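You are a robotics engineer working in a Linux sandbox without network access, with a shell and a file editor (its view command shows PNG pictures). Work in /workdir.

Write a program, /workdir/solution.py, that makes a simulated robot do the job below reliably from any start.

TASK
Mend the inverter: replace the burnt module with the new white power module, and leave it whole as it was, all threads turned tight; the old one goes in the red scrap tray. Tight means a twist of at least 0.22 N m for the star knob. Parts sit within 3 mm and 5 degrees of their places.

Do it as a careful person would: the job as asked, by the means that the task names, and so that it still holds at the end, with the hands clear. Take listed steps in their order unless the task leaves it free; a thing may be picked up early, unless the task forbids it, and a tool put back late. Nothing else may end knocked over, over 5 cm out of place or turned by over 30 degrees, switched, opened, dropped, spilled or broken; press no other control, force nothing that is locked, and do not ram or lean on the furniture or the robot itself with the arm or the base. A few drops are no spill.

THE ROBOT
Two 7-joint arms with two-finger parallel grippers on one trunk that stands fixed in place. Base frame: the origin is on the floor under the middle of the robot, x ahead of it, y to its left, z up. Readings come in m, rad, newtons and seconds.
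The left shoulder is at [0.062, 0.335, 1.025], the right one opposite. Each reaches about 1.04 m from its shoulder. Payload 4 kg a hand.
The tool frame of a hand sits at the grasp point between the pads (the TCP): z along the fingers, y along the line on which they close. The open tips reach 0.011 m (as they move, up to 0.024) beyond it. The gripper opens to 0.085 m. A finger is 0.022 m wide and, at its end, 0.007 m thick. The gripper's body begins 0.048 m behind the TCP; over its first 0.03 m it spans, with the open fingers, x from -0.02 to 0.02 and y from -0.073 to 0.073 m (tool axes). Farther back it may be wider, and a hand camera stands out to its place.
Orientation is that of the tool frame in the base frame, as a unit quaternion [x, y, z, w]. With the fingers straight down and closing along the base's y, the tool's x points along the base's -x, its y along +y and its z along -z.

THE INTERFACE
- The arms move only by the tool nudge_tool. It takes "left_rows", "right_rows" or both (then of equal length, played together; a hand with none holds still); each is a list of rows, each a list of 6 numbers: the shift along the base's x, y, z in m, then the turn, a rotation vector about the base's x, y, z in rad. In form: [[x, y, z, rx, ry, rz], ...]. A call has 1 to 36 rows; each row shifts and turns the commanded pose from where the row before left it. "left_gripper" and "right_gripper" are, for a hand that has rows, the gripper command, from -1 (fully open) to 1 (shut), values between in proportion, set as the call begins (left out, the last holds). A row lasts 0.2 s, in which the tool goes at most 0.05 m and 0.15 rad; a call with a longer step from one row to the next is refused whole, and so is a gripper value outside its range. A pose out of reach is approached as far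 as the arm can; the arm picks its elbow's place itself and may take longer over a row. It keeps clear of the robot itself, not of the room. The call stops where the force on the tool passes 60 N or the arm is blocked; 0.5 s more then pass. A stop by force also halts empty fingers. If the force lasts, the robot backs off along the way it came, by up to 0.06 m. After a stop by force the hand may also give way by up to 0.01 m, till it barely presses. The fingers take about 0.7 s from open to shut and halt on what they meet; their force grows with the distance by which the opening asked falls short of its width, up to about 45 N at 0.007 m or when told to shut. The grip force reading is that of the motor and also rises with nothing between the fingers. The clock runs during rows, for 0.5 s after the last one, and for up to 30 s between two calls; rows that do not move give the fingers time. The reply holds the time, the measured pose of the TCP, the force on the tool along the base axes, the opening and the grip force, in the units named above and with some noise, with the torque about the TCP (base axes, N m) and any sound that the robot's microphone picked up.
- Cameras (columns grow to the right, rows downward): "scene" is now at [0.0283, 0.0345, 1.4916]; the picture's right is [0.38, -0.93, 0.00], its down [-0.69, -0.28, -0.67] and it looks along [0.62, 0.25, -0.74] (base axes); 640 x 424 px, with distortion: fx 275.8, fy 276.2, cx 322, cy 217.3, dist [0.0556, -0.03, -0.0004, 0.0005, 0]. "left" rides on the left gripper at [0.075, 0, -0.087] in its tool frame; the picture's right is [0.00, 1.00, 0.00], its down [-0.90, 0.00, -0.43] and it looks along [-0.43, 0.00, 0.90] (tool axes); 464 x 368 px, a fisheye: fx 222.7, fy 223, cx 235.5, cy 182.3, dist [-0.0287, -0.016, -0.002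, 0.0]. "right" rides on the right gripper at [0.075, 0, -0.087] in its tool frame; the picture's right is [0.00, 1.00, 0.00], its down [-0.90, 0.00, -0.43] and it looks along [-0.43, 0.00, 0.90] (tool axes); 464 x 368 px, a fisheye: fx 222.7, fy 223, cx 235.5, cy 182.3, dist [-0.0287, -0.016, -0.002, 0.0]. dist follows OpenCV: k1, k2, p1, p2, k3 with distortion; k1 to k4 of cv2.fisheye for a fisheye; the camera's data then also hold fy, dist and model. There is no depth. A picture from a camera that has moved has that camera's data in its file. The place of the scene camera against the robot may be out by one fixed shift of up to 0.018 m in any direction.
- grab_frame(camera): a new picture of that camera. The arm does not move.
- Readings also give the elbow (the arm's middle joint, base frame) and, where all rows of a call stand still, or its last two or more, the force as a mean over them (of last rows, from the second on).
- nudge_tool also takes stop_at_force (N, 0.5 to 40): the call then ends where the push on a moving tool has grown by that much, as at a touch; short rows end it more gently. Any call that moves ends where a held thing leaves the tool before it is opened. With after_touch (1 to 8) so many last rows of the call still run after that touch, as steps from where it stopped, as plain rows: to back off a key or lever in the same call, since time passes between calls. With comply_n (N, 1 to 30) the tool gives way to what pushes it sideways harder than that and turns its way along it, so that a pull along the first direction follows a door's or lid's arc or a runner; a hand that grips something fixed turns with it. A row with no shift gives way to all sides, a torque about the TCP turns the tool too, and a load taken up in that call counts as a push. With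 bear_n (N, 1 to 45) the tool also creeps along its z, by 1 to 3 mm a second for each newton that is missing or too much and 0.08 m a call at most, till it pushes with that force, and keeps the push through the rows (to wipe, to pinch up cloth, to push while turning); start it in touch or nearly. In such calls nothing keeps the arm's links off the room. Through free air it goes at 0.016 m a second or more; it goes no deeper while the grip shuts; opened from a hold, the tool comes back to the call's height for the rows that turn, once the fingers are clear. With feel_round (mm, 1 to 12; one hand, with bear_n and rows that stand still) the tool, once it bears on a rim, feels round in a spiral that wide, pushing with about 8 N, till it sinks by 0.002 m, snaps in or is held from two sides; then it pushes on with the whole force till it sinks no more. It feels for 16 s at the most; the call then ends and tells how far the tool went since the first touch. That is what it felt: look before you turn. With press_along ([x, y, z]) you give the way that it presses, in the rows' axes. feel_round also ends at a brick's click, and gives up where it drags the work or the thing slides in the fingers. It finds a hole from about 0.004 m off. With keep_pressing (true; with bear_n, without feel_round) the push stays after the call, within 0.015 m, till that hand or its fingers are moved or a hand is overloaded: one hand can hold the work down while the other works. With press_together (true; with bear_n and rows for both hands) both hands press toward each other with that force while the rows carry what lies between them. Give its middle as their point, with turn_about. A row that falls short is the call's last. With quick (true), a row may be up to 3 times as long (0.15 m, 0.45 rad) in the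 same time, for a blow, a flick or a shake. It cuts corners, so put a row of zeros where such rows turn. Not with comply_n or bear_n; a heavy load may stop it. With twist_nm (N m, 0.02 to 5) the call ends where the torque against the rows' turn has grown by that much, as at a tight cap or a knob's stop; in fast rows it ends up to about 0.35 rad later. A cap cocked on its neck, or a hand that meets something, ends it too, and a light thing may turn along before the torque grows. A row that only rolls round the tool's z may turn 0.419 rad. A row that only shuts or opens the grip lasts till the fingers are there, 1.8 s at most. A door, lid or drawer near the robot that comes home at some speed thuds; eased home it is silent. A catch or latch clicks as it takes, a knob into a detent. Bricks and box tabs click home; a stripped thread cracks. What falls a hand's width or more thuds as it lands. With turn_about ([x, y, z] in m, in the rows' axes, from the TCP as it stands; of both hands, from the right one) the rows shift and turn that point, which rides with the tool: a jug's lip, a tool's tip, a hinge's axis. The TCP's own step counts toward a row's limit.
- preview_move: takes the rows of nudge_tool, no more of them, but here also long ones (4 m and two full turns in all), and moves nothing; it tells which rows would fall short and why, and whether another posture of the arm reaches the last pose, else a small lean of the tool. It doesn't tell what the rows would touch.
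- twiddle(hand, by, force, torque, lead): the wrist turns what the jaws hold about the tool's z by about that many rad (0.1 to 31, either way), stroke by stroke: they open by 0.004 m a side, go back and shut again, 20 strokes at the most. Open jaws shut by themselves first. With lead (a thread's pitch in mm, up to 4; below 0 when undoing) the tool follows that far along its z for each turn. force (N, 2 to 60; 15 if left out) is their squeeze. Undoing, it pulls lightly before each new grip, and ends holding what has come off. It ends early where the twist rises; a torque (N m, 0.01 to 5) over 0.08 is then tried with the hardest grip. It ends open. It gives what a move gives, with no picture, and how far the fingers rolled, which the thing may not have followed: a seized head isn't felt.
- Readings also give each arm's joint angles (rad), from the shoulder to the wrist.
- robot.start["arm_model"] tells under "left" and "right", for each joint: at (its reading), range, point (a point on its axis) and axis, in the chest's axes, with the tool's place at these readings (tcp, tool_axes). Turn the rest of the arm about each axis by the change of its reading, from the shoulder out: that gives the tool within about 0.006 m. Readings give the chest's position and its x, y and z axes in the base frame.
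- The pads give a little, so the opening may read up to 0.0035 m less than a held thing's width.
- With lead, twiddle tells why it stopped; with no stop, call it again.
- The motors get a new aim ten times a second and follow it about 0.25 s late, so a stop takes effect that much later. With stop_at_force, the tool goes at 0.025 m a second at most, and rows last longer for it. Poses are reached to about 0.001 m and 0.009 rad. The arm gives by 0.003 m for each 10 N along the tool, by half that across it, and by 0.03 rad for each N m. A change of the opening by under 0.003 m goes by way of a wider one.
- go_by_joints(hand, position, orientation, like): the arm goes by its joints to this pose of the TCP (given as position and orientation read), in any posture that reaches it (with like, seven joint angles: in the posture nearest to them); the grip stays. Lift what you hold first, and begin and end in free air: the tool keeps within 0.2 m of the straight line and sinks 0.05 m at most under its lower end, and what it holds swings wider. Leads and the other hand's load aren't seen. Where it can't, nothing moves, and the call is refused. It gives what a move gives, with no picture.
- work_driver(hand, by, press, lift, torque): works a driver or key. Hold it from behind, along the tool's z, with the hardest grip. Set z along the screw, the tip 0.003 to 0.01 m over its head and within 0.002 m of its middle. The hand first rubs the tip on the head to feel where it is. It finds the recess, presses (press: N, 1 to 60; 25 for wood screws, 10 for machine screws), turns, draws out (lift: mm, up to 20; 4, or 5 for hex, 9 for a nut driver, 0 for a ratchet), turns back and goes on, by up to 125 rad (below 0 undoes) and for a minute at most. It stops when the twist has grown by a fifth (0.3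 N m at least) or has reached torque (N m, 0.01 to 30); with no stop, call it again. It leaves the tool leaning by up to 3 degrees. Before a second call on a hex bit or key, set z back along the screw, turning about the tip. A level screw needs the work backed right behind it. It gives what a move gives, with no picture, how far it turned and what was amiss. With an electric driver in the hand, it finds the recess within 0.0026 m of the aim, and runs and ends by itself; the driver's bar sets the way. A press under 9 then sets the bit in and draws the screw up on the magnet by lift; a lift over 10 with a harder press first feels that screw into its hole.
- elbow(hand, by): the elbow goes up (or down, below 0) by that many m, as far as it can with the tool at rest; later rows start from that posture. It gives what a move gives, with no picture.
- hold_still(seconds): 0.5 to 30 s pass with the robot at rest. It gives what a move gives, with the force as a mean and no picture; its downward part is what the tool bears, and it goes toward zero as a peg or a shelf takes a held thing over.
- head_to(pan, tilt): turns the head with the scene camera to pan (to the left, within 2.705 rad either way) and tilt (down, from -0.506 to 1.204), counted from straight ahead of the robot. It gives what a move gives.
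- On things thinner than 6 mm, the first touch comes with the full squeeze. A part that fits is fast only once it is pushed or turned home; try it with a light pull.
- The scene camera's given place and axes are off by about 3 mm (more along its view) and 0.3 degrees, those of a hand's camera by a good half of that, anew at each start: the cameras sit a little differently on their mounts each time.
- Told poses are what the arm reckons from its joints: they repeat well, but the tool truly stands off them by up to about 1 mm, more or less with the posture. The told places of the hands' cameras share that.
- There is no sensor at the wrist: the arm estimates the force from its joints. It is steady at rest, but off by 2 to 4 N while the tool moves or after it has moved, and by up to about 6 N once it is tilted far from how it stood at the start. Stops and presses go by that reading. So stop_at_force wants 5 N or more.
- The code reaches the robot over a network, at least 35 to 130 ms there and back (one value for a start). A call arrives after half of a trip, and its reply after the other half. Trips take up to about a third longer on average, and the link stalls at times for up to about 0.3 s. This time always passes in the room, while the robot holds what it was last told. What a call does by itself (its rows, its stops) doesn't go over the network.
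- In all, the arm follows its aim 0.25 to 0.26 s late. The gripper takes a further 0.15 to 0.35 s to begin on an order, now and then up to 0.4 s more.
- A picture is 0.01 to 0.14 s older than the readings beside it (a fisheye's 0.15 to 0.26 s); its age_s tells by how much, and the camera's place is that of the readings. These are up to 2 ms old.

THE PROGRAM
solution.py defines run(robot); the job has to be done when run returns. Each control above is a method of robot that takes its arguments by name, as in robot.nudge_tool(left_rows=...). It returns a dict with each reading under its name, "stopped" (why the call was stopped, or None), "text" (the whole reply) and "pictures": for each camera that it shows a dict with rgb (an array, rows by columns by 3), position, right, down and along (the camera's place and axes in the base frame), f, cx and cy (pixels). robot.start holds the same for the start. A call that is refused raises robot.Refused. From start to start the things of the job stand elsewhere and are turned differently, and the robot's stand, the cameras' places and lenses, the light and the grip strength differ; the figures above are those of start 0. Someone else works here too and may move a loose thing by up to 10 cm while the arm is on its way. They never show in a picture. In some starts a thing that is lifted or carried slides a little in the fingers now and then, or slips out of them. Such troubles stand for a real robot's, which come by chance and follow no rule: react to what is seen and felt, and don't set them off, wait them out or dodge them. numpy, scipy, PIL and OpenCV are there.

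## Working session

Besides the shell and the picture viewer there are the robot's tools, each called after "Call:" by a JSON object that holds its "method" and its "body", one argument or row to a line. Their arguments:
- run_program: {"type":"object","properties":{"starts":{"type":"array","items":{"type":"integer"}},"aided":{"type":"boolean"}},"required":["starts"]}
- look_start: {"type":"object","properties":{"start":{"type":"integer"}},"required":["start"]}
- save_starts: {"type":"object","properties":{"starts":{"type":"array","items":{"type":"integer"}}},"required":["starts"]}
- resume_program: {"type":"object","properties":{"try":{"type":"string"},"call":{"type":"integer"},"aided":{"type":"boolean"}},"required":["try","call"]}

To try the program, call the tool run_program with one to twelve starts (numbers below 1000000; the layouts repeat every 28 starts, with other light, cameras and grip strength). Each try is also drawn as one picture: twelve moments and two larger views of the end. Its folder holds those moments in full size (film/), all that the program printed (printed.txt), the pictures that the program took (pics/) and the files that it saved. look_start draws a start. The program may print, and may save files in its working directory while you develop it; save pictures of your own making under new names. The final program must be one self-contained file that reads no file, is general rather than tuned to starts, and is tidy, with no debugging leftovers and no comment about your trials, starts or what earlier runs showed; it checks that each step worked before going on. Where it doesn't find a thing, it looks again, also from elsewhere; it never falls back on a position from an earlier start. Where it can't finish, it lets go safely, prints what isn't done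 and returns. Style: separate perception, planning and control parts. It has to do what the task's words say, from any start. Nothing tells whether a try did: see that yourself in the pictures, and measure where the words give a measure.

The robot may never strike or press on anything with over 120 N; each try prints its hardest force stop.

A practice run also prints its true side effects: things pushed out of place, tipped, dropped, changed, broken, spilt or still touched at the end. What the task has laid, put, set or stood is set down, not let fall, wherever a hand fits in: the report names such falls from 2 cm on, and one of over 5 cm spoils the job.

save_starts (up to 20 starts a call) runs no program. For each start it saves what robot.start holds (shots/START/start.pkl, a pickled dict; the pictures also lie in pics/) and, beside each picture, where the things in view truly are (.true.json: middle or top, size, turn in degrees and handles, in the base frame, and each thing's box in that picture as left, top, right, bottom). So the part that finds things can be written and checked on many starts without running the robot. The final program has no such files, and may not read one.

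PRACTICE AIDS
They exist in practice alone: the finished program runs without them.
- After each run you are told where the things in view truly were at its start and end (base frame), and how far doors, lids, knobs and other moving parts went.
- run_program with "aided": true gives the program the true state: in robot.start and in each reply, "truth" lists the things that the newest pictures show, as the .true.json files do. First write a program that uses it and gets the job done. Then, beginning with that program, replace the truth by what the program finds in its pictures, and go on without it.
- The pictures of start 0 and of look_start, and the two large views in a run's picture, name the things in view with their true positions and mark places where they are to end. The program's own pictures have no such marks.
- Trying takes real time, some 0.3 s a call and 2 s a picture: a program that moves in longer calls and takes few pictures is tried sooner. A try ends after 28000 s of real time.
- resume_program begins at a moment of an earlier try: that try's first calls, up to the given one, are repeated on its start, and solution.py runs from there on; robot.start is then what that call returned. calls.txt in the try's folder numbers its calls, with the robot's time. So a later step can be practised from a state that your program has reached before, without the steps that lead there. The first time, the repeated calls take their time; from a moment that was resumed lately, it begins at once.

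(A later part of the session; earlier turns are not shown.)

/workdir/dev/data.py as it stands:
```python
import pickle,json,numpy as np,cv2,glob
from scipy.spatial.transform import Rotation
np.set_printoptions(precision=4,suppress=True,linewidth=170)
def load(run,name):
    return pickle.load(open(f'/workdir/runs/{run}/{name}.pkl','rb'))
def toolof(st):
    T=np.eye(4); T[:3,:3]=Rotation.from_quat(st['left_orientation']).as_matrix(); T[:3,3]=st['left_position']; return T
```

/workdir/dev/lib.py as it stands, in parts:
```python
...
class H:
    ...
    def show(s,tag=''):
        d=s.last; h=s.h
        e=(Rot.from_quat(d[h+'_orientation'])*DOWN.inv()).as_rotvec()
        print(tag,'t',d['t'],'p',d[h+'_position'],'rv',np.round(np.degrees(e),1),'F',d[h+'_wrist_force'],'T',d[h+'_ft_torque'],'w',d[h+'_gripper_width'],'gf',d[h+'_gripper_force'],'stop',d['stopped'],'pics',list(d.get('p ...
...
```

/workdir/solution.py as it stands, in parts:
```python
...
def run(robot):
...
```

View /tmp/c.png

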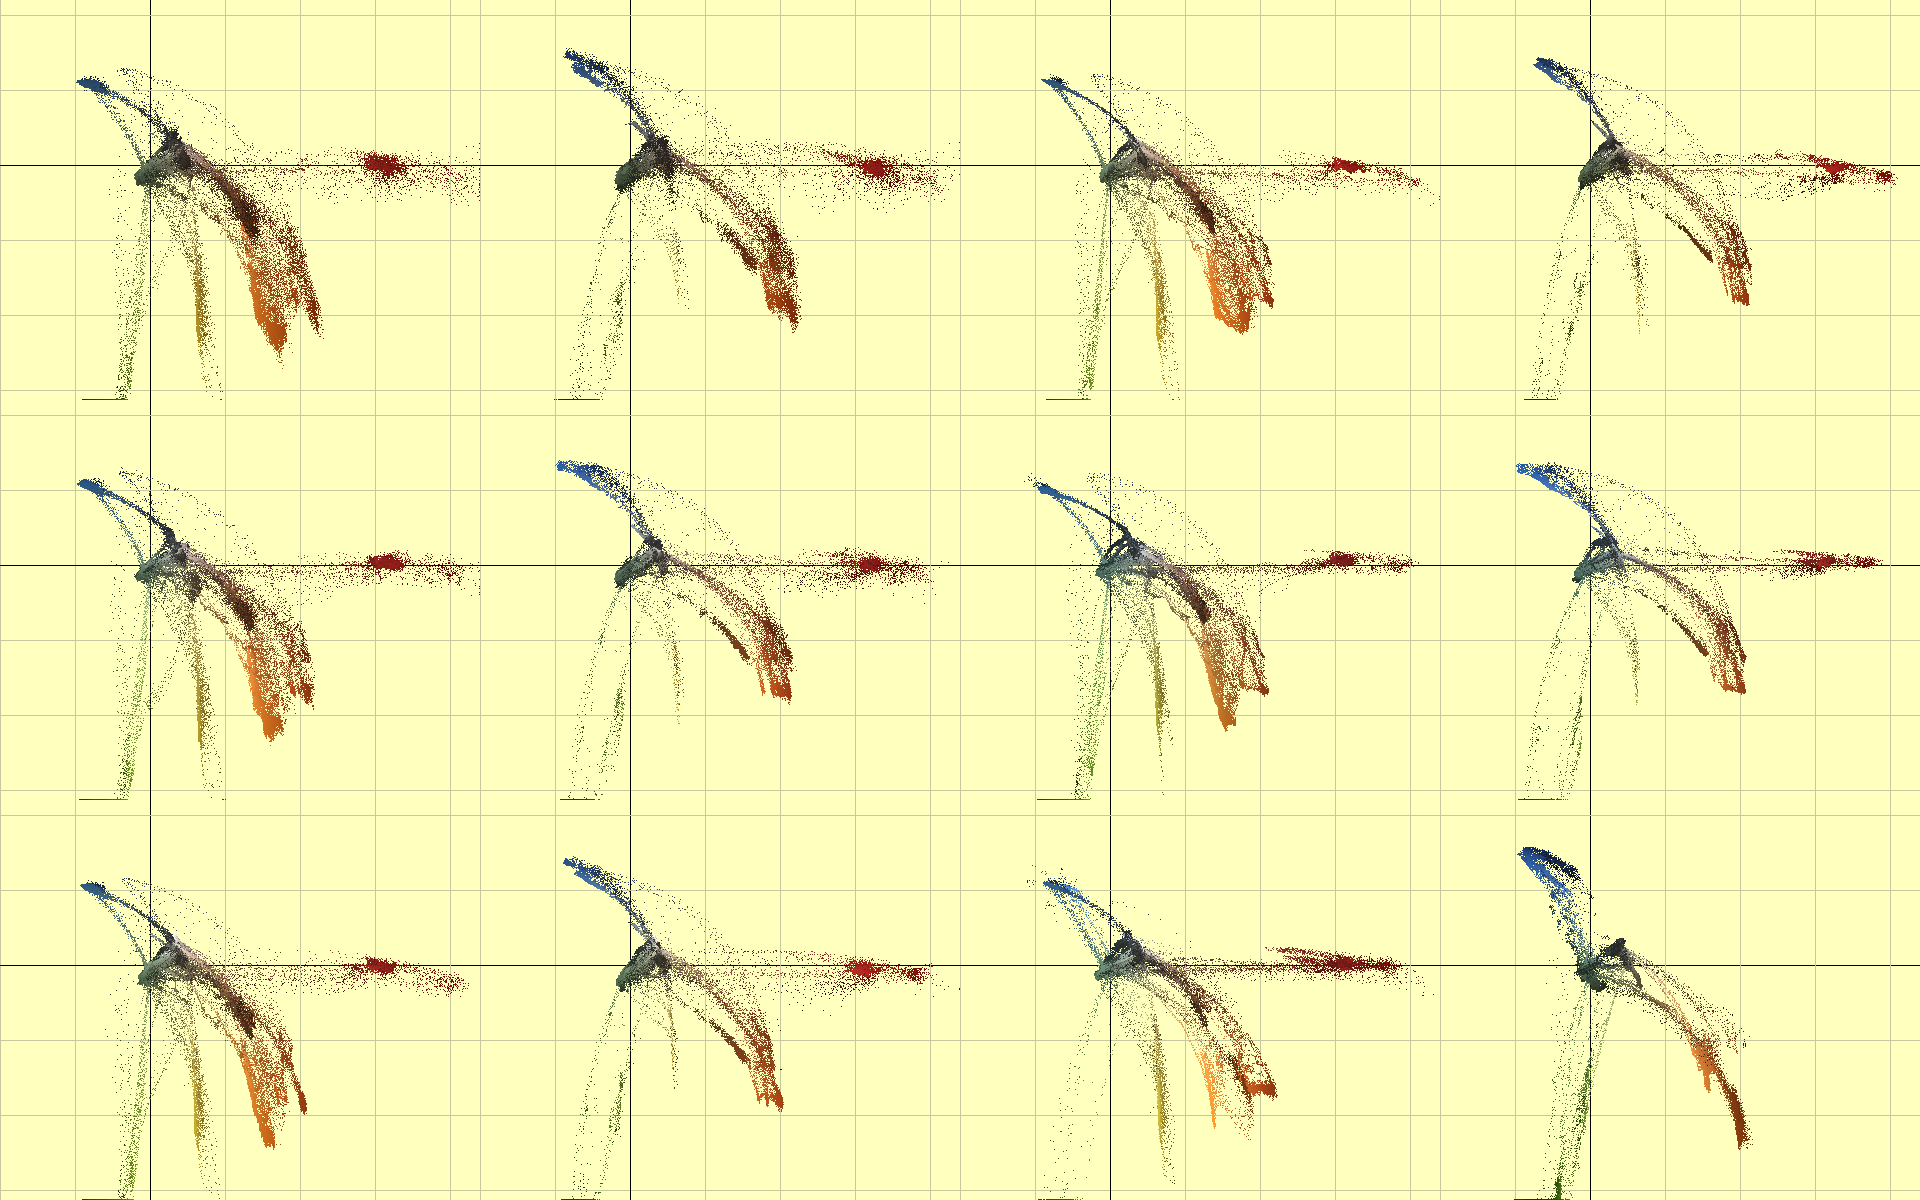

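```bash
cd /workdir && cat > dev/p1_geometry.py <<'E'
"""Mend the inverter: swap the burnt power module for the new one and put all back together.

The file has five parts: geometry, perception, planning, control and the job itself.
All lengths are in m and all angles in rad. A pose is a 4 x 4 matrix in the base frame.
"""
from dataclasses import dataclass, field

import cv2
import numpy as np
from scipy import ndimage
from scipy.optimize import least_squares
from scipy.spatial.transform import Rotation

# ======================================================================================
# Geometry: poses, and the shapes of the parts and of the hand
# ======================================================================================

X, Y, Z = np.eye(3)


def pose(position=(0, 0, 0), turn=(0, 0, 0)):
    """The pose with this position and this rotation vector."""
    result = np.eye(4)
    result[:3, :3] = cv2.Rodrigues(np.array(turn, float))[0]
    result[:3, 3] = position
    return result


def inverse(frame):
    return np.linalg.inv(frame)


def apply(frame, points):
    return np.asarray(points) @ frame[:3, :3].T + frame[:3, 3]


def stepped(frame, step):
    """The pose shifted by step[:3] and turned about its own origin by step[3:], in base axes."""
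    result = pose(turn=step[3:]) @ frame
    result[:3, 3] = frame[:3, 3] + step[:3]
    return result


def step_between(first, second):
    turn = Rotation.from_matrix(second[:3, :3] @ first[:3, :3].T).as_rotvec()
    return np.r_[second[:3, 3] - first[:3, 3], turn]


def raised(frame, height):
    return pose(height * Z) @ frame


def yaw_of(frame):
    return np.arctan2(frame[1, 0], frame[0, 0])


def tilt_of(frame):
    return np.arccos(np.clip(frame[2, 2], -1, 1))


def distance(first, second):
    return np.linalg.norm(first[:3, 3] - second[:3, 3])


def wrapped(angle, period=2 * np.pi):
    return (angle + period / 2) % period - period / 2


def unit(vectors):
    return vectors / np.linalg.norm(vectors, axis=-1, keepdims=True)


def fingers_down(position, yaw):
    """The tool pose with the fingers straight down; at yaw 0 they close along the base's y."""
    return pose(position, yaw * Z) @ pose(turn=np.pi * Y)


class Prism:
    """A convex outline in the xy plane (counter-clockwise), drawn out from z = low to high.

    One with a colour is matched against pictures; one without only hides things and takes room.
    """

    def __init__(self, outline, low, high, colour=None):
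        count = len(outline)
        bottom = np.column_stack([outline, np.full(count, low)])
        top = np.column_stack([outline, np.full(count, high)])
        sides = unit(np.cross(np.roll(bottom, -1, axis=0) - bottom, Z))
        self.colour = colour
        self.corners = np.vstack([bottom, top])
        self.normals = np.vstack([sides, -Z, Z])
        self.offsets = np.r_[np.sum(sides * bottom, axis=1), -low, high]
        points, tangents, faces = [], [], []
        for i, j in zip(range(count), np.roll(range(count), -1)):
            for start, end, other in ((bottom[i], bottom[j], count), (top[i], top[j], count + 1),
                                      (bottom[j], top[j], j)):
                samples = int(np.linalg.norm(end - start) / 0.003 + 0.7)
                points += [start + (end - start) * (k + 0.5) / samples for k in range(samples)]
                tangents += [unit(end - start)] * samples
                faces += [(i, other)] * samples
        self.edge_points, self.edge_tangents, self.edge_faces = map(np.array, (points, tangents, faces))

    def rim(self, eye):
        """Points of the outline that is seen from the eye, and the way outward at each."""
        facing = (self.normals @ eye > self.offsets)[self.edge_faces]
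        on_rim = facing[:, 0] != facing[:, 1]
        points = self.edge_points[on_rim]
        across = unit(np.cross(self.edge_tangents[on_rim], points - eye))
        outward = np.sum(across * (points - self.corners.mean(axis=0)), axis=1, keepdims=True)
        return points, across * np.sign(outward)

    def gap(self, points):
        """About how far the points lie outside the prism (below 0: inside)."""
        return np.max(points @ self.normals.T - self.offsets, axis=-1)

    def hides(self, eye, points, margin):
        """Which of the lines from the eye to the points pass through the prism, grown by margin."""
        room = self.offsets + margin - self.normals @ eye
        rate = (points - eye) @ self.normals.T
        reach = room / np.where(np.abs(rate) < 1e-12, 1e-12, rate)
        enter = np.max(np.where(rate < 0, reach, 0), axis=1)
        leave = np.min(np.where(rate >= 0, reach, 1), axis=1)
        return np.maximum(enter, 0) < np.minimum(leave, 1)


def block(x, y, z, colour=None):
    """A box given by its spans along the three axes."""
    (x0, x1), (y0, y1) = sorted(x), sorted(y)
    return Prism([(x0, y0), (x1, y0), (x1, y1), (x0, y1)], *sorted(z), colour)


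def slab(length, width, low, high, colour=None, x=0.0):
    return block((x - length / 2, x + length / 2), (-width / 2, width / 2), (low, high), colour)


def rod(radius, low, high, colour=None, x=0.0, y=0.0, sides=12):
    angles = np.arange(sides) * 2 * np.pi / sides
    return Prism(np.column_stack([x + radius * np.cos(angles), y + radius * np.sin(angles)]), low, high, colour)


@dataclass(eq=False)
class Shape:
    """A rigid body: its origin is in the middle of its foot, and x runs along its length."""
    prisms: list
    size: tuple = (0, 0, 0)
    colour: str = None
    period: float = np.pi          # it looks the same after this turn about z


PLATE = 0.043                      # heights above the foot of the heat sink
STUD_TOP = 0.087
SEATS = (-0.036, 0.036)            # places of the two modules along the heat sink

SINK = Shape([slab(0.17, 0.1, PLATE - 0.0002, PLATE, "pale"), slab(0.169, 0.099, 0, PLATE - 0.001),
              *[slab(0.036, 0.058, PLATE, PLATE + 0.006, "dark", x) for x in SEATS],
              *[rod(0.003, PLATE, PLATE + 0.01, x=x, sides=6) for x in (-0.075, 0.075)],
              rod(0.004, PLATE, STUD_TOP, sides=6)], (0.17, 0.1, PLATE), "pale")
GUARD = Shape([slab(0.168, 0.046, 0.047, 0.065, "orange"),
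               *[slab(0.018, 0.046, 0, 0.047, "orange", x) for x in (-0.075, 0.075)]],
              (0.168, 0.046, 0.065), "orange")
KNOB = Shape([rod(0.0142, 0.009, 0.023, "dark", sides=18), rod(0.008, 0, 0.009),
              *[rod(0.0047, 0.009, 0.0225, "dark", 0.0128 * np.cos(a), 0.0128 * np.sin(a))
                for a in np.arange(6) * np.pi / 3]], (0.035, 0.032, 0.023), "dark", np.pi / 3)
BAR = Shape([slab(0.104, 0.02, 0, 0.01, "blue")], (0.104, 0.02, 0.01), "blue")
WHITE_MODULE, BURNT_MODULE = (
    Shape([slab(0.05, 0.028, 0, 0.022, colour), *[slab(0.012, 0.015, 0.022, 0.025, x=x) for x in (-0.018, 0.018)]],
          (0.05, 0.028, 0.022), colour) for colour in ("pale", "dark"))
TRAY = Shape([slab(0.1, 0.09, 0, 0.022, "red")], (0.1, 0.09, 0.022), "red")


def tip_reach(opening):
    """How far the fingertips reach beyond the TCP: they swing on links."""
    return np.sqrt(0.0575 ** 2 - (opening / 2 - 0.0055) ** 2) - 0.033


def hand_shape(opening):
    """The gripper in its tool frame."""
    inner, tip = opening / 2, tip_reach(opening)
    prisms = [block((-0.035, 0.035), (-0.045, 0.045), (-0.15, -0.055))]
    for side in (-1, 1):
        prisms += [block((-0.011, 0.011), (side * inner, side * (inner + 0.007)), (tip - 0.0375, tip), "dark"),
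                   block((-0.011, 0.011), (side * inner, side * (inner + 0.014)), (tip - 0.04, tip - 0.02)),
                   block((-0.02, 0.02), (side * min(inner, 0.012), side * (inner + 0.035)), (-0.08, tip - 0.04))]
    return Shape(prisms)


@dataclass(eq=False)
class Thing:
    name: str
    shape: Shape
    frame: np.ndarray

    def hides(self, eye, points, margin=0.0):
        local = inverse(self.frame)
        eye, points = apply(local, eye), apply(local, points)
        return np.any([prism.hides(eye, points, margin) for prism in self.shape.prisms], axis=0)

    def gap(self, points):
        points = apply(inverse(self.frame), points)
        return np.min([prism.gap(points) for prism in self.shape.prisms], axis=0)

    def at(self, frame):
        return Thing(self.name, self.shape, frame)
E
cat > dev/p2_perception.py <<'E'


# ======================================================================================
# Perception: colours, cameras, and fitting the shapes to pictures
# ======================================================================================

def ramp(value, start, end):
    """0 at start, 1 at end, and straight between."""
    return np.clip((value - start) / (end - start), 0, 1)


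def colour_maps(rgb):
    """How surely each pixel has each colour. The green bench serves as the colour reference."""
    smooth = cv2.GaussianBlur(rgb, (0, 0), 0.9) + 4
    red, blue = np.log(smooth[..., 0] / smooth[..., 1]), np.log(smooth[..., 2] / smooth[..., 1])
    light = smooth.max(axis=2)
    green = (-0.6 < red + blue) & (red + blue < -0.22) & (np.abs(red - blue) < 0.4) & (light > 60)
    if not green.any():
        green = light > 0
    red, blue, light = red - np.median(red[green]), blue - np.median(blue[green]), light / np.median(light[green])
    lit = ramp(light, 0.15, 0.25)
    return {
        "bench": np.min([ramp(red, 0.1, 0.04), ramp(red, -0.3, -0.2), ramp(blue, 0.15, 0.08),
                         ramp(blue, -0.3, -0.2), ramp(light, 0.25, 0.35)], axis=0),
        "pale": np.min([ramp(red, 0.03, 0.11), ramp(red, 0.5, 0.4), ramp(blue, -0.2, -0.1),
                        ramp(blue, 0.4, 0.3), ramp(light, 0.35, 0.55)], axis=0),
        "dark": np.min([ramp(light, 0.6, 0.35), ramp(red, 1.0, 0.7), ramp(blue - red, 0.6, 0.4),
                        np.maximum(ramp(red + blue, -0.05, 0.1), 1 - lit)], axis=0),
        "orange": np.min([ramp(red, 0.25, 0.5), ramp(blue, -0.15, -0.45), lit], axis=0),
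        "red": np.min([ramp(red, 0.5, 1.1), ramp(blue, -0.45, -0.25), lit], axis=0),
        "blue": np.min([ramp(blue - red, 0.2, 0.7), ramp(blue, 0.2, 0.4), lit], axis=0),
    }


def sample(image, pixels):
    """The image's values at these pixels, of any array shape."""
    where = np.ascontiguousarray(pixels, np.float32).reshape(len(pixels), -1, 2)
    return cv2.remap(image, where, None, cv2.INTER_LINEAR).reshape(pixels.shape[:-1] + image.shape[2:])


class View:
    """A picture with its camera. For a hand camera, hand is the gripper that shows in it."""

    def __init__(self, picture, hand=None, shift=(0, 0, 0)):
        self.rgb = np.asarray(picture["rgb"], np.float32)
        self.colours = {name: image.astype(np.float32) for name, image in colour_maps(self.rgb).items()}
        self.hand = hand
        self.eye = np.asarray(picture["position"]) + shift
        self.axes = Rotation.from_matrix([picture["right"], picture["down"], picture["along"]]).as_matrix()
        self.focal = np.array([picture["f"], picture.get("fy", picture["f"])])
        self.centre = np.array([picture["cx"], picture["cy"]])
        self.dist = np.r_[picture.get("dist", []), np.zeros(5)][:5]
        self.fisheye = picture.get("model") == "fisheye"

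    def project(self, points):
        x, y, z = np.moveaxis((points - self.eye) @ self.axes.T, -1, 0)
        if self.fisheye:
            radius = np.hypot(x, y) + 1e-12
            angle = np.minimum(np.arctan2(radius, z), 1.5)
            scale = angle * np.polyval([*self.dist[3::-1], 1], angle ** 2) / radius
            return np.stack([x * scale, y * scale], axis=-1) * self.focal + self.centre
        k1, k2, p1, p2, k3 = self.dist
        x, y = x / np.maximum(z, 1e-6), y / np.maximum(z, 1e-6)
        square = np.minimum(x * x + y * y, 2.5)
        scale = np.polyval([k3, k2, k1, 1], square)
        return np.stack([x * scale + 2 * p1 * x * y + p2 * (square + 2 * x * x),
                         y * scale + 2 * p2 * x * y + p1 * (square + 2 * y * y)], axis=-1) * self.focal + self.centre

    def shows(self, points, others=()):
        """Which points are in the picture and hidden neither by the hand nor by the other things."""
        pixels = self.project(points)
        seen = np.all((pixels > 4) & (pixels < np.array(self.rgb.shape[1::-1]) - 5), axis=1)
        if self.fisheye:
            seen &= np.linalg.norm(pixels - self.centre, axis=1) < 0.99 * self.focal[0]
        if self.hand is not None:
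            seen &= ~self.hand.hides(self.eye, points, 0.001)
        for other in others:
            seen &= ~other.hides(self.eye, points, 0.0005)
        return seen


@dataclass
class Outline:
    """The points of a thing's outline that a view should show."""
    points: np.ndarray             # in the thing's own frame
    pixels: np.ndarray
    normals: np.ndarray            # outward, in the picture
    colours: np.ndarray

    def profiles(self, view, steps):
        """For each point, how far the pixels at these steps outward have the thing's colour."""
        result = np.zeros((len(self.points), len(steps)))
        where = self.pixels[:, None] + steps[:, None] * self.normals[:, None]
        for colour in set(self.colours):
            result[self.colours == colour] = sample(view.colours[colour], where[self.colours == colour])
        return result


def outline_of(view, thing, others=()):
    eye = apply(inverse(thing.frame), view.eye)
    rims = [(prism.colour, *prism.rim(eye)) for prism in thing.shape.prisms if prism.colour]
    colours = np.concatenate([[colour] * len(points) for colour, points, _ in rims])
    points, outward = (np.vstack([rim[k] for rim in rims]) for k in (1, 2))
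    outward *= np.linalg.norm(points - eye, axis=1, keepdims=True) / view.focal[0]
    beyond = eye + 2 * (points + outward - eye)
    keep = np.ones(len(points), bool)
    for prism in thing.shape.prisms:
        keep &= ~prism.hides(eye, points, -0.0003)
        keep &= ~(prism.hides(eye, beyond, 0) & (colours == prism.colour))
    for side in (-2, 2):
        keep &= view.shows(apply(thing.frame, points + side * outward), others)
    points, outward = points[keep], outward[keep]
    pixels = view.project(apply(thing.frame, points))
    return Outline(points, pixels, unit(view.project(apply(thing.frame, points + outward)) - pixels), colours[keep])


def find_edges(view, outline, reach):
    """How many pixels outward of each outline point the picture has the edge (nan: nowhere in reach)."""
    steps = np.arange(-reach - 3, reach + 3.1, 0.5)
    drop = ndimage.correlate1d(outline.profiles(view, steps), np.r_[np.ones(6), 0, -np.ones(6)] / 6)[:, 6:-6]
    steps = steps[6:-6]
    best = np.argmax(drop * (1 - 0.4 * (steps / reach) ** 2), axis=1)
    near = steps[best][:, None] + np.arange(-2.5, 2.6, 0.25)
    rgb = sample(view.rgb, outline.pixels[:, None] + near[..., None] * outline.normals[:, None])
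    slope = np.linalg.norm(rgb[:, 4:] - rgb[:, :-4], axis=2)
    weight = np.maximum(slope - 0.6 * slope.max(axis=1, keepdims=True), 0) + 1e-9
    edges = np.sum(weight * near[:, 2:-2], axis=1) / weight.sum(axis=1)
    return np.where(drop[np.arange(len(best)), best] > 0.3, edges, np.nan)


@dataclass
class Fit:
    """A pose found for a thing, and how well the pictures bear it out."""
    frame: np.ndarray
    confirmed: float = 0.0         # the share of the outline that lies on an edge of its colour
    refuted: float = 1.0           # the share that has another colour on its inside
    count: int = 0

    @property
    def score(self):
        return (self.confirmed - self.refuted) * min(self.count / 25, 1)


ON_LEVEL = np.array([0.05, 0.05, 1e-6, 1e-6, 1e-6, 0.5])       # how far a pose may be off, per axis
UPRIGHT = np.array([0.05, 0.05, 0.05, 1e-6, 1e-6, 0.5])
ANY_POSE = np.array([0.05, 0.05, 0.01, 0.1, 0.1, 0.5])


def fit_pose(views, thing, others=(), spread=ON_LEVEL, reaches=(8, 5, 3, 2)):
    """Move the thing until its outline lies on the edges in the views."""
    step, frame = np.zeros(6), thing.frame
    for reach in reaches:
        matches = []
        for view in views:
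            outline = outline_of(view, thing.at(frame), others)
            edges = find_edges(view, outline, reach) if len(outline.points) else np.zeros(0)
            found = ~np.isnan(edges)
            normals = outline.normals[found]
            matches.append((view, outline.points[found], normals,
                            outline.pixels[found] + edges[found, None] * normals))
        if sum(len(match[1]) for match in matches) < 8:
            return Fit(frame)

        def misfit(scaled):
            moved = stepped(thing.frame, scaled * spread)
            errors = np.concatenate([np.sum((view.project(apply(moved, points)) - edges) * normals, axis=1)
                                     for view, points, normals, edges in matches]) / (0.25 * reach)
            return np.r_[np.sign(errors) * np.sqrt(np.log1p(errors ** 2)), scaled]

        step = least_squares(misfit, step, method="lm", diff_step=None, max_nfev=100).x
        frame = stepped(thing.frame, step * spread)
    return rate_pose(views, thing.at(frame), others)


def rate_pose(views, thing, others=()):
    confirmed, refuted = [], []
    for view in views:
        outline = outline_of(view, thing, others)
        if len(outline.points):
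            confirmed += list(np.abs(find_edges(view, outline, 2)) < 1.2)
            refuted += list(outline.profiles(view, np.array([-1.0, -2.0, -3.0])).max(axis=1) < 0.3)
    return Fit(thing.frame, np.mean(confirmed), np.mean(refuted), len(refuted)) if refuted else Fit(thing.frame)
E
cat > dev/vis.py <<'E'
import sys; sys.path.insert(0,'/workdir/dev')
from data import *
import os
for f in ('p1_geometry','p2_perception','p3_planning'):
    if os.path.exists(f'/workdir/dev/{f}.py'): exec(open(f'/workdir/dev/{f}.py').read())
def mkview(run,name,shift=np.zeros(3),w=None):
    d=load(run,name); p=list(d['pictures'].values())[0]
    if p['model']!='fisheye': return View(p),d
    if d.get('state'): T=toolof(d['state']); w=d['state']['left_gripper_width']
    else:
        C=np.eye(4); C[:3,:3]=np.array([p['right'],p['down'],p['along']]).T; C[:3,3]=p['position']
        s=pickle.load(open('/workdir/shots/%s/start.pkl'%run.split('start')[1],'rb')); q=s['pictures']['left']
        C0=np.eye(4); C0[:3,:3]=np.array([q['right'],q['down'],q['along']]).T; C0[:3,3]=q['position']
        T=C@inverse(C0)@toolof(s); w=w or 0.085
    return View(p,Thing('hand',hand_shape(w),T),T[:3,:3]@shift),d
def draw(view,things=(),others=(),sc=2,hand=False,base=None):
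    im=view.rgb if base is None else base
    im=cv2.resize((255*(im/255.)**0.75).astype(np.uint8)[:,:,::-1].copy(),None,fx=sc,fy=sc,interpolation=cv2.INTER_CUBIC)
    P=lambda q:tuple(int(round(((x+0.5)*sc-0.5)*16)) for x in q)
    if hand:
        for pr in view.hand.shape.prisms:
            for q in view.project(apply(view.hand.frame,pr.edge_points)): cv2.circle(im,P(q),12,(255,255,0),-1,cv2.LINE_AA,4)
    for t in things:
        o=outline_of(view,t,[x for x in others if x is not t])
        if not len(o.points): continue
        e=find_edges(view,o,2)
        for q,x in zip(o.pixels,e): cv2.circle(im,P(q),16,(0,0,255) if np.isnan(x) else (0,255,0) if abs(x)<1.2 else (0,255,255),-1,cv2.LINE_AA,4)
    return im
def grid(ims,cols,out):
    h=max(i.shape[0] for i in ims); w=max(i.shape[1] for i in ims)
    M=np.zeros((h*((len(ims)+cols-1)//cols),w*cols,3),np.uint8)
    for k,i in enumerate(ims): M[h*(k//cols):h*(k//cols)+i.shape[0],w*(k%cols):w*(k%cols)+i.shape[1]]=i
    cv2.imwrite(out,M)
SH={'guard':GUARD,'heat sink':SINK,'bar':BAR,'knob':KNOB,'white':WHITE_MODULE,'burnt':BURNT_MODULE,'tray':TRAY}
def truths(d):
    out=[]
    for t in d['truth']:
        for k,s in SH.items():
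            if k in t['name'] and 'centre' in t:
                yaw=np.radians(t['yaw'])+(np.pi/2 if k in('white','burnt') else 0)
                n=k if not(k=='white' and t['centre'][2]>0.78 and abs(t['centre'][0]-.665)<.003 and abs((t['centre'][1]*1000+.5)//1%50-21)<2) else 'good'
                out.append(Thing(n,s,pose([*t['centre'][:2],t['foot_top_z'][0]],yaw*Z)))
    return out
E
cat > /tmp/t1.py <<'E'
exec(open('/workdir/dev/vis.py').read())
ims=[]
for r,n,w in [('014_start11','v5',None),('014_start1','m3',None),('008_start0','d7',0.02),('014_start7','g1',None)]:
    v,d=mkview(r,n,w=w); T=truths(d); ims.append(draw(v,T,T,hand=True))
grid(ims,2,'/tmp/a.png')
ims=[]
for r,n in [('014_start1','v0'),('014_start7','v5'),('014_start2','v5'),('008_start0','d10'),('008_start0','d2'),('008_start0','d9')]:
    v,d=mkview(r,n)
    pal={'bench':(0,160,0),'pale':(255,255,255),'dark':(120,0,160),'orange':(255,140,0),'red':(255,0,0),'blue':(0,80,255)}
    im=sum(v.colours[k][...,None]*np.array(c) for k,c in pal.items()).clip(0,255).astype(np.uint8)[:,:,::-1]
    ims.append(cv2.resize(im,None,fx=1.4,fy=1.4))
grid(ims,3,'/tmp/b.png')
E
python3 /tmp/t1.py
```

```text
(no output)
```

View /tmp/a.png

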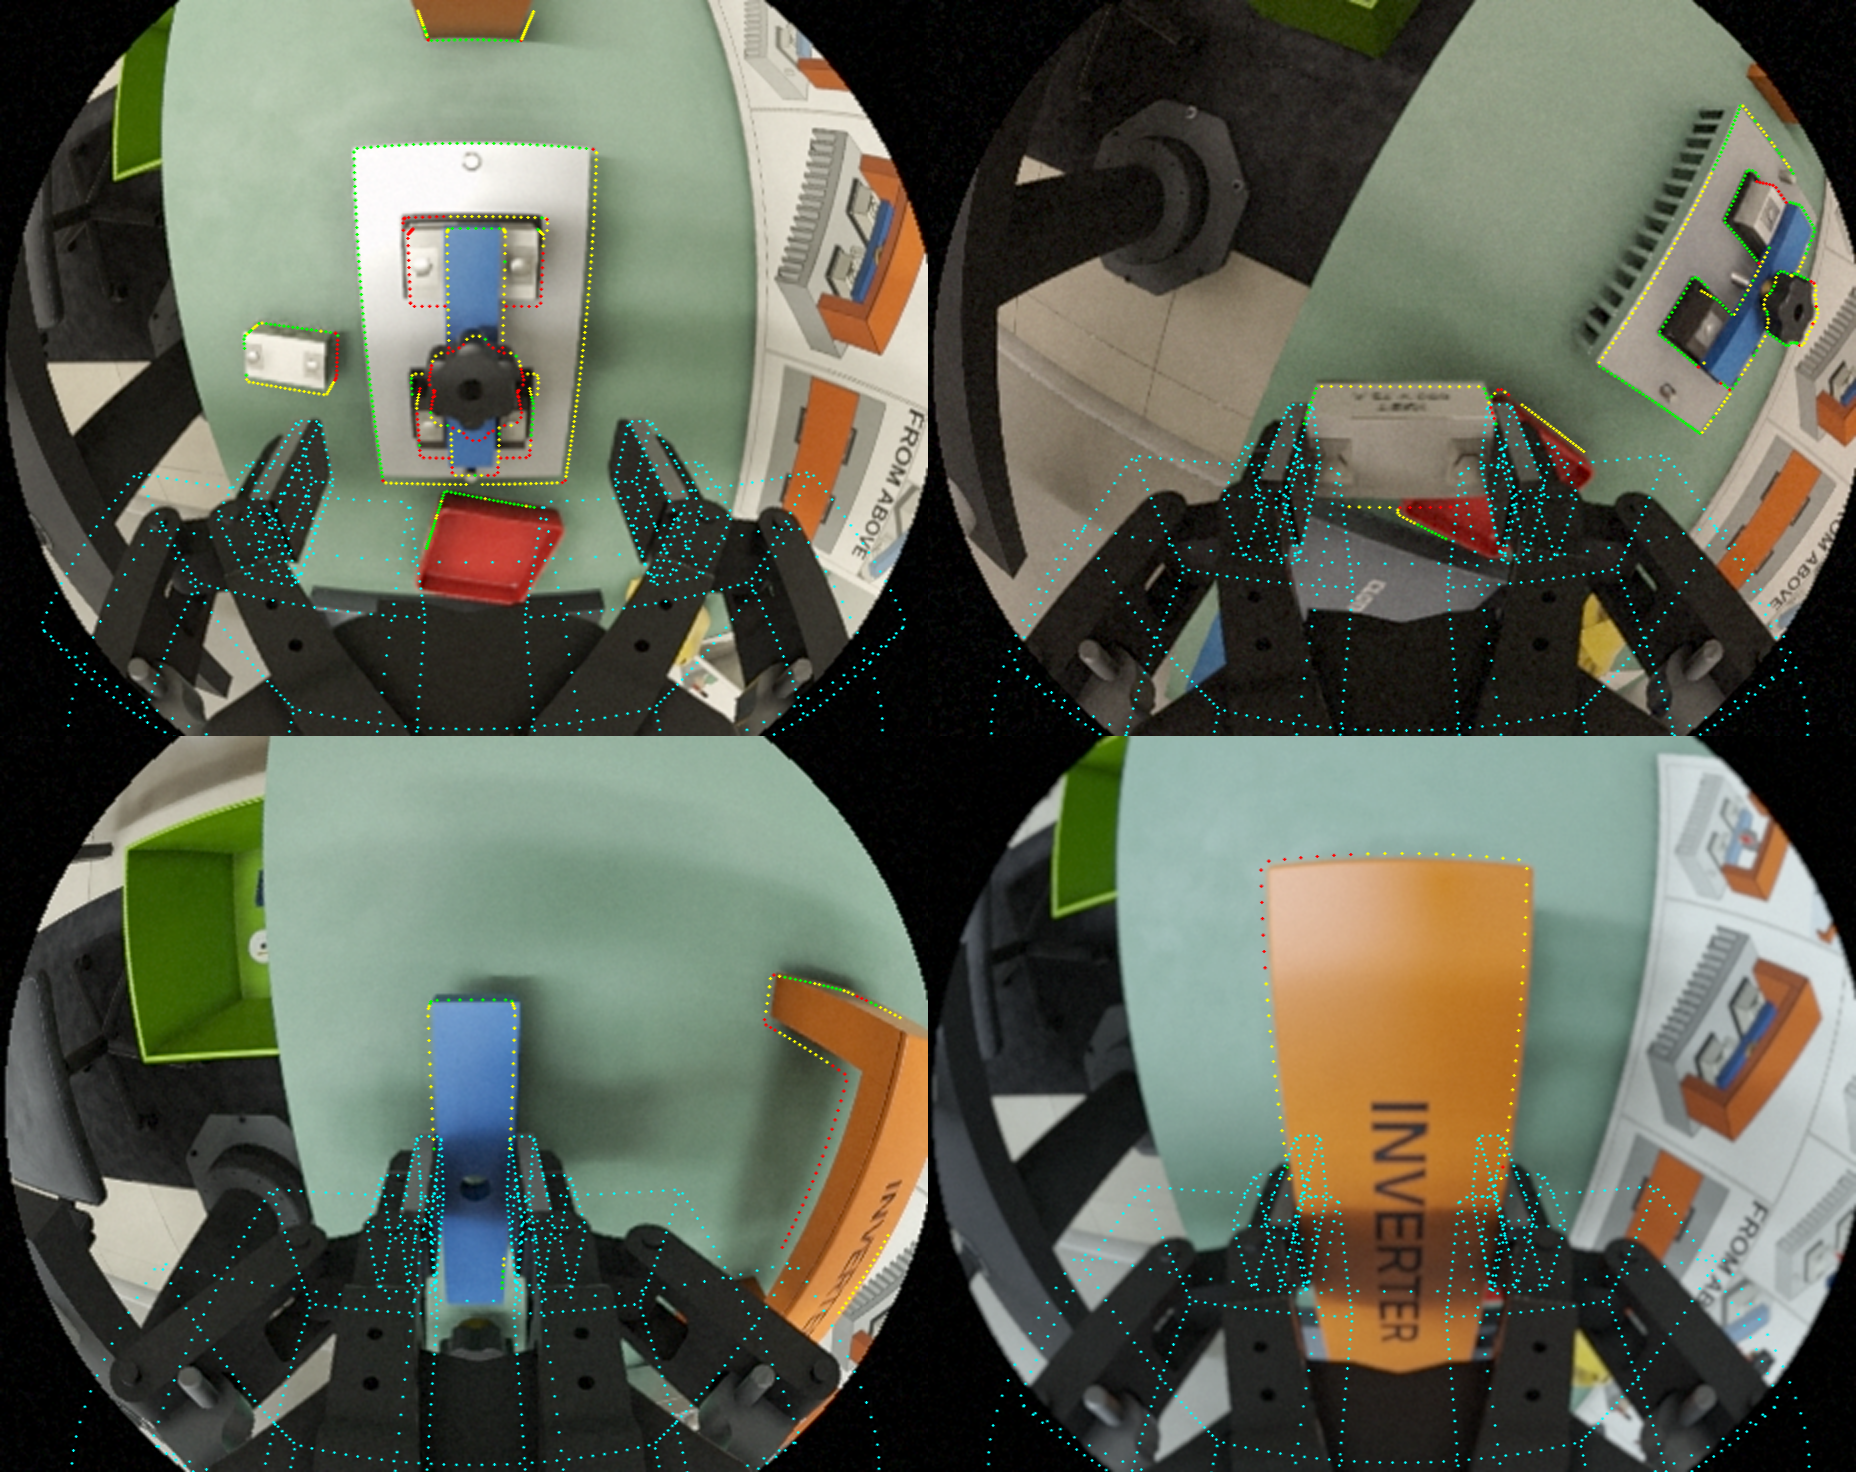

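View /tmp/b.png

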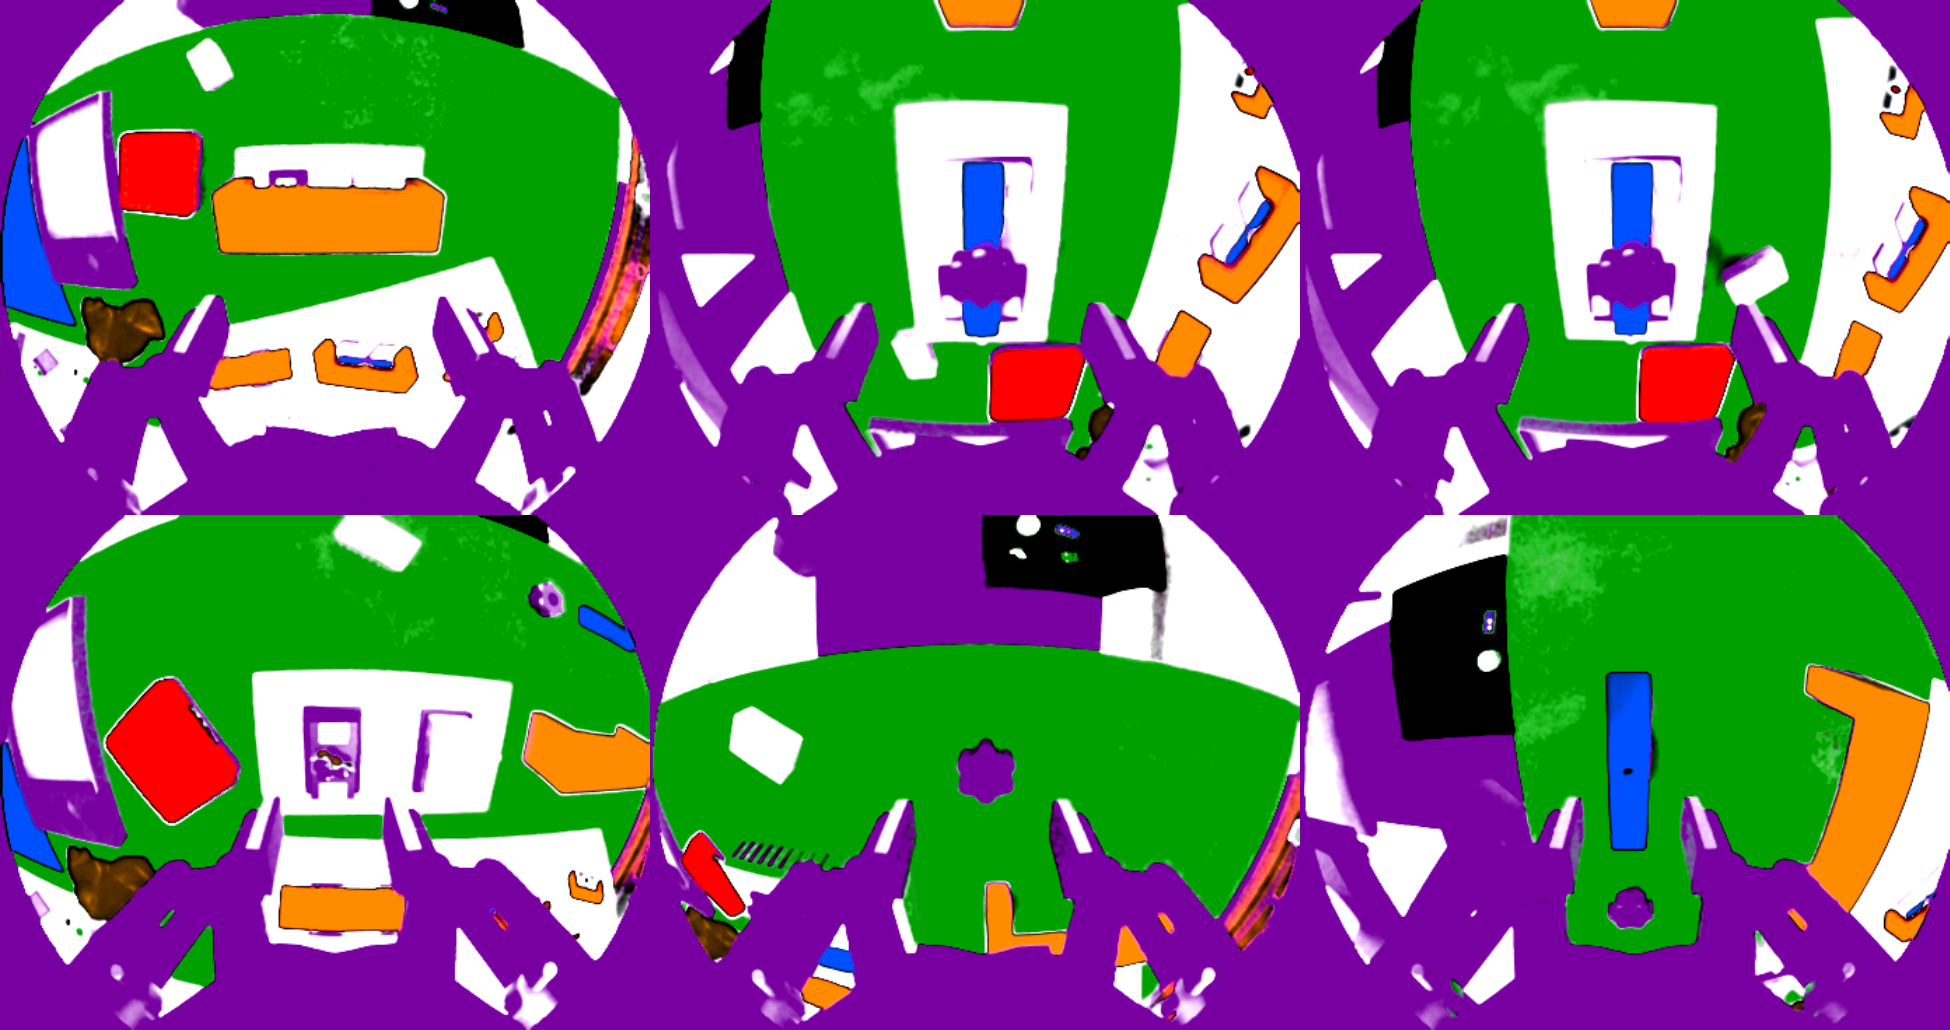

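```bash
cd /workdir && python3 - <<'E'
import re
s=open('dev/p1_geometry.py').read()
s=s.replace('''    def __init__(self, outline, low, high, colour=None):
        count = len(outline)
        bottom = np.column_stack([outline, np.full(count, low)])
        top = np.column_stack([outline, np.full(count, high)])
        sides = unit(np.cross(np.roll(bottom, -1, axis=0) - bottom, Z))
        self.colour = colour
        self.corners = np.vstack([bottom, top])
        self.normals = np.vstack([sides, -Z, Z])''','''    def __init__(self, outline, low, high, colour=None, axes=(X, Y, Z)):
        count = len(outline)
        bottom = np.column_stack([outline, np.full(count, low)]) @ axes
        top = np.column_stack([outline, np.full(count, high)]) @ axes
        sides = unit(np.cross(np.roll(bottom, -1, axis=0) - bottom, axes[2]))
        self.colour = colour
        self.corners = np.vstack([bottom, top])
        self.normals = np.vstack([sides, -axes[2], axes[2]])''')
s=s.replace('''"""A convex outline in the xy plane (counter-clockwise), drawn out from z = low to high.''','''"""A convex, counter-clockwise outline along the first two axes, drawn out along the third.''')
a=s.index('def hand_shape'); b=s.index('@dataclass(eq=False)\nclass Thing')
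s=s[:a]+'''def hand_shape(opening):
    """The gripper in its tool frame: the body, and each finger's pad, back and links."""
    inner, tip = opening / 2, tip_reach(opening)
    prisms = [block((-0.03, 0.03), (-0.04, 0.04), (-0.15, -0.056))]
    for side in (-1, 1):
        axes = (side * Y, Z, side * X)
        pad = [(inner, tip), (inner, tip - 0.0375), (inner + 0.007, tip - 0.0375), (inner + 0.007, tip)]
        back = [(inner + 0.007, tip - 0.016), (inner + 0.007, tip - 0.045), (inner + 0.019, tip - 0.045),
                (inner + 0.014, tip - 0.018)]
        links = [(inner + 0.001, tip - 0.045), (0.006, -0.085), (0.075, -0.085), (inner + 0.03, tip - 0.047)]
        prisms += [Prism(pad, -0.011, 0.011, "dark", axes), Prism(back, -0.011, 0.011, None, axes),
                   Prism(links, -0.02, 0.02, None, axes)]
    return Shape(prisms)


'''+s[b:]
s=s.replace('slab(0.168, 0.046, 0.047, 0.065, "orange")','slab(0.168, 0.046, 0.059, 0.065, "orange")').replace('slab(0.018, 0.046, 0, 0.047, "orange", x)','slab(0.018, 0.046, 0, 0.059, "orange", x)')
open('dev/p1_geometry.py','w').write(s)
s=open('dev/p2_perception.py').read()
s=s.replace('ramp(light, 0.6, 0.35), ramp(red, 1.0, 0.7)','ramp(light, 0.8, 0.5), ramp(red, 1.0, 0.7)')
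s=s.replace('np.min([ramp(red, 0.25, 0.5), ramp(blue, -0.15, -0.45), lit], axis=0)','np.min([ramp(red, 0.3, 0.45), ramp(red - blue, 0.25, 0.5), ramp(red + blue, 0.9, 0.6), lit], axis=0)')
open('dev/p2_perception.py','w').write(s)
E
cat > /tmp/t2.py <<'E'
exec(open('/workdir/dev/vis.py').read())
import copy
ims=[]
for s in (1,2,5,7,9,11,23):
    r=f'014_start{s}'
    out=[]
    for n in ('v0','v1','v2','v3','v4','v5'):
        v,d=mkview(r,n); h=v.hand; v.hand=None
        f=fit_pose([v],h,spread=np.array([.005,.005,.005,1e-6,1e-6,1e-6]),reaches=(6,4,2,2))
        e=h.frame[:3,:3].T@(f.frame[:3,3]-h.frame[:3,3])
        out.append(f'{np.round(e*1e3,2)} {f.confirmed:.2f}')
        if n=='v4' and s in (1,7,11): ims.append(draw(v,[h.at(f.frame)],sc=4)[760:1200,500:1400])
    print(s,' | '.join(out))
for r,n,w in [('014_start11','v5',None),('014_start1','m3',None),('008_start0','d7',0.02)]:
    v,d=mkview(r,n,w=w); ims.append(draw(v,hand=True)[300:,:900])
grid([ims[i] for i in (0,3,1,4,2,5)],2,'/tmp/a.png')
E
time python3 /tmp/t2.py
```

```text
1 [ 2.95 -0.36  0.93] 0.46 | [ 1.97 -0.3   0.93] 0.51 | [2.77 0.65 0.82] 0.31 | [ 1.93 -0.03  1.34] 0.58 | [ 2.17 -0.04  1.3 ] 0.49 | [2.02 0.32 1.19] 0.58
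2 [ 0.19 -0.42 -1.19] 0.47 | [-0.66 -0.04 -1.13] 0.48 | [-0.52  0.88 -1.05] 0.48 | [-1.05 -0.12 -1.34] 0.53 | [-1.03  0.17 -0.74] 0.48 | [-0.92 -0.26 -0.78] 0.54
5 [ 0.99  1.3  -0.96] 0.45 | [ 1.84  0.52 -0.57] 0.47 | [ 1.15 -0.41 -0.8 ] 0.33 | [ 1.61  0.33 -0.58] 0.48 | [ 1.64  0.28 -0.54] 0.53 | [ 1.18  0.43 -0.43] 0.51
7 [ 0.57 -0.83 -1.14] 0.49 | [ 0.04  0.1  -1.06] 0.46 | [ 3.1   0.94 -2.02] 0.39 | [-0.18  0.26 -1.2 ] 0.48 | [-0.29  0.29 -0.53] 0.49 | [-0.45 -0.01 -0.65] 0.49
9 [-0.49  0.    2.05] 0.54 | [-1.09 -0.83  2.12] 0.53 | [0.45 0.37 0.34] 0.32 | [-1.18 -0.78  1.94] 0.53 | [-1.65 -0.92  2.73] 0.53 | [-1.09 -0.92  3.02] 0.56
11 [ 1.84 -0.71  3.71] 0.49 | [ 1.07 -1.57  3.99] 0.59 | [2.17 0.12 1.17] 0.35 | [ 0.73 -1.29  3.75] 0.59 | [ 0.76 -1.45  3.94] 0.62 | [ 0.54 -1.55  4.14] 0.67
23 [ 1.32 -1.01  5.03] 0.50 | [ 0.26 -1.59  5.17] 0.57 | [ 3.59 -0.74  4.76] 0.36 | [ 0.21 -1.45  5.09] 0.62 | [-0.2  -1.35  5.09] 0.67 | [-0.04 -1.59  5.52] 0.65
real	0m2.699s
user	0m2.715s
sys	0m0.152s
```

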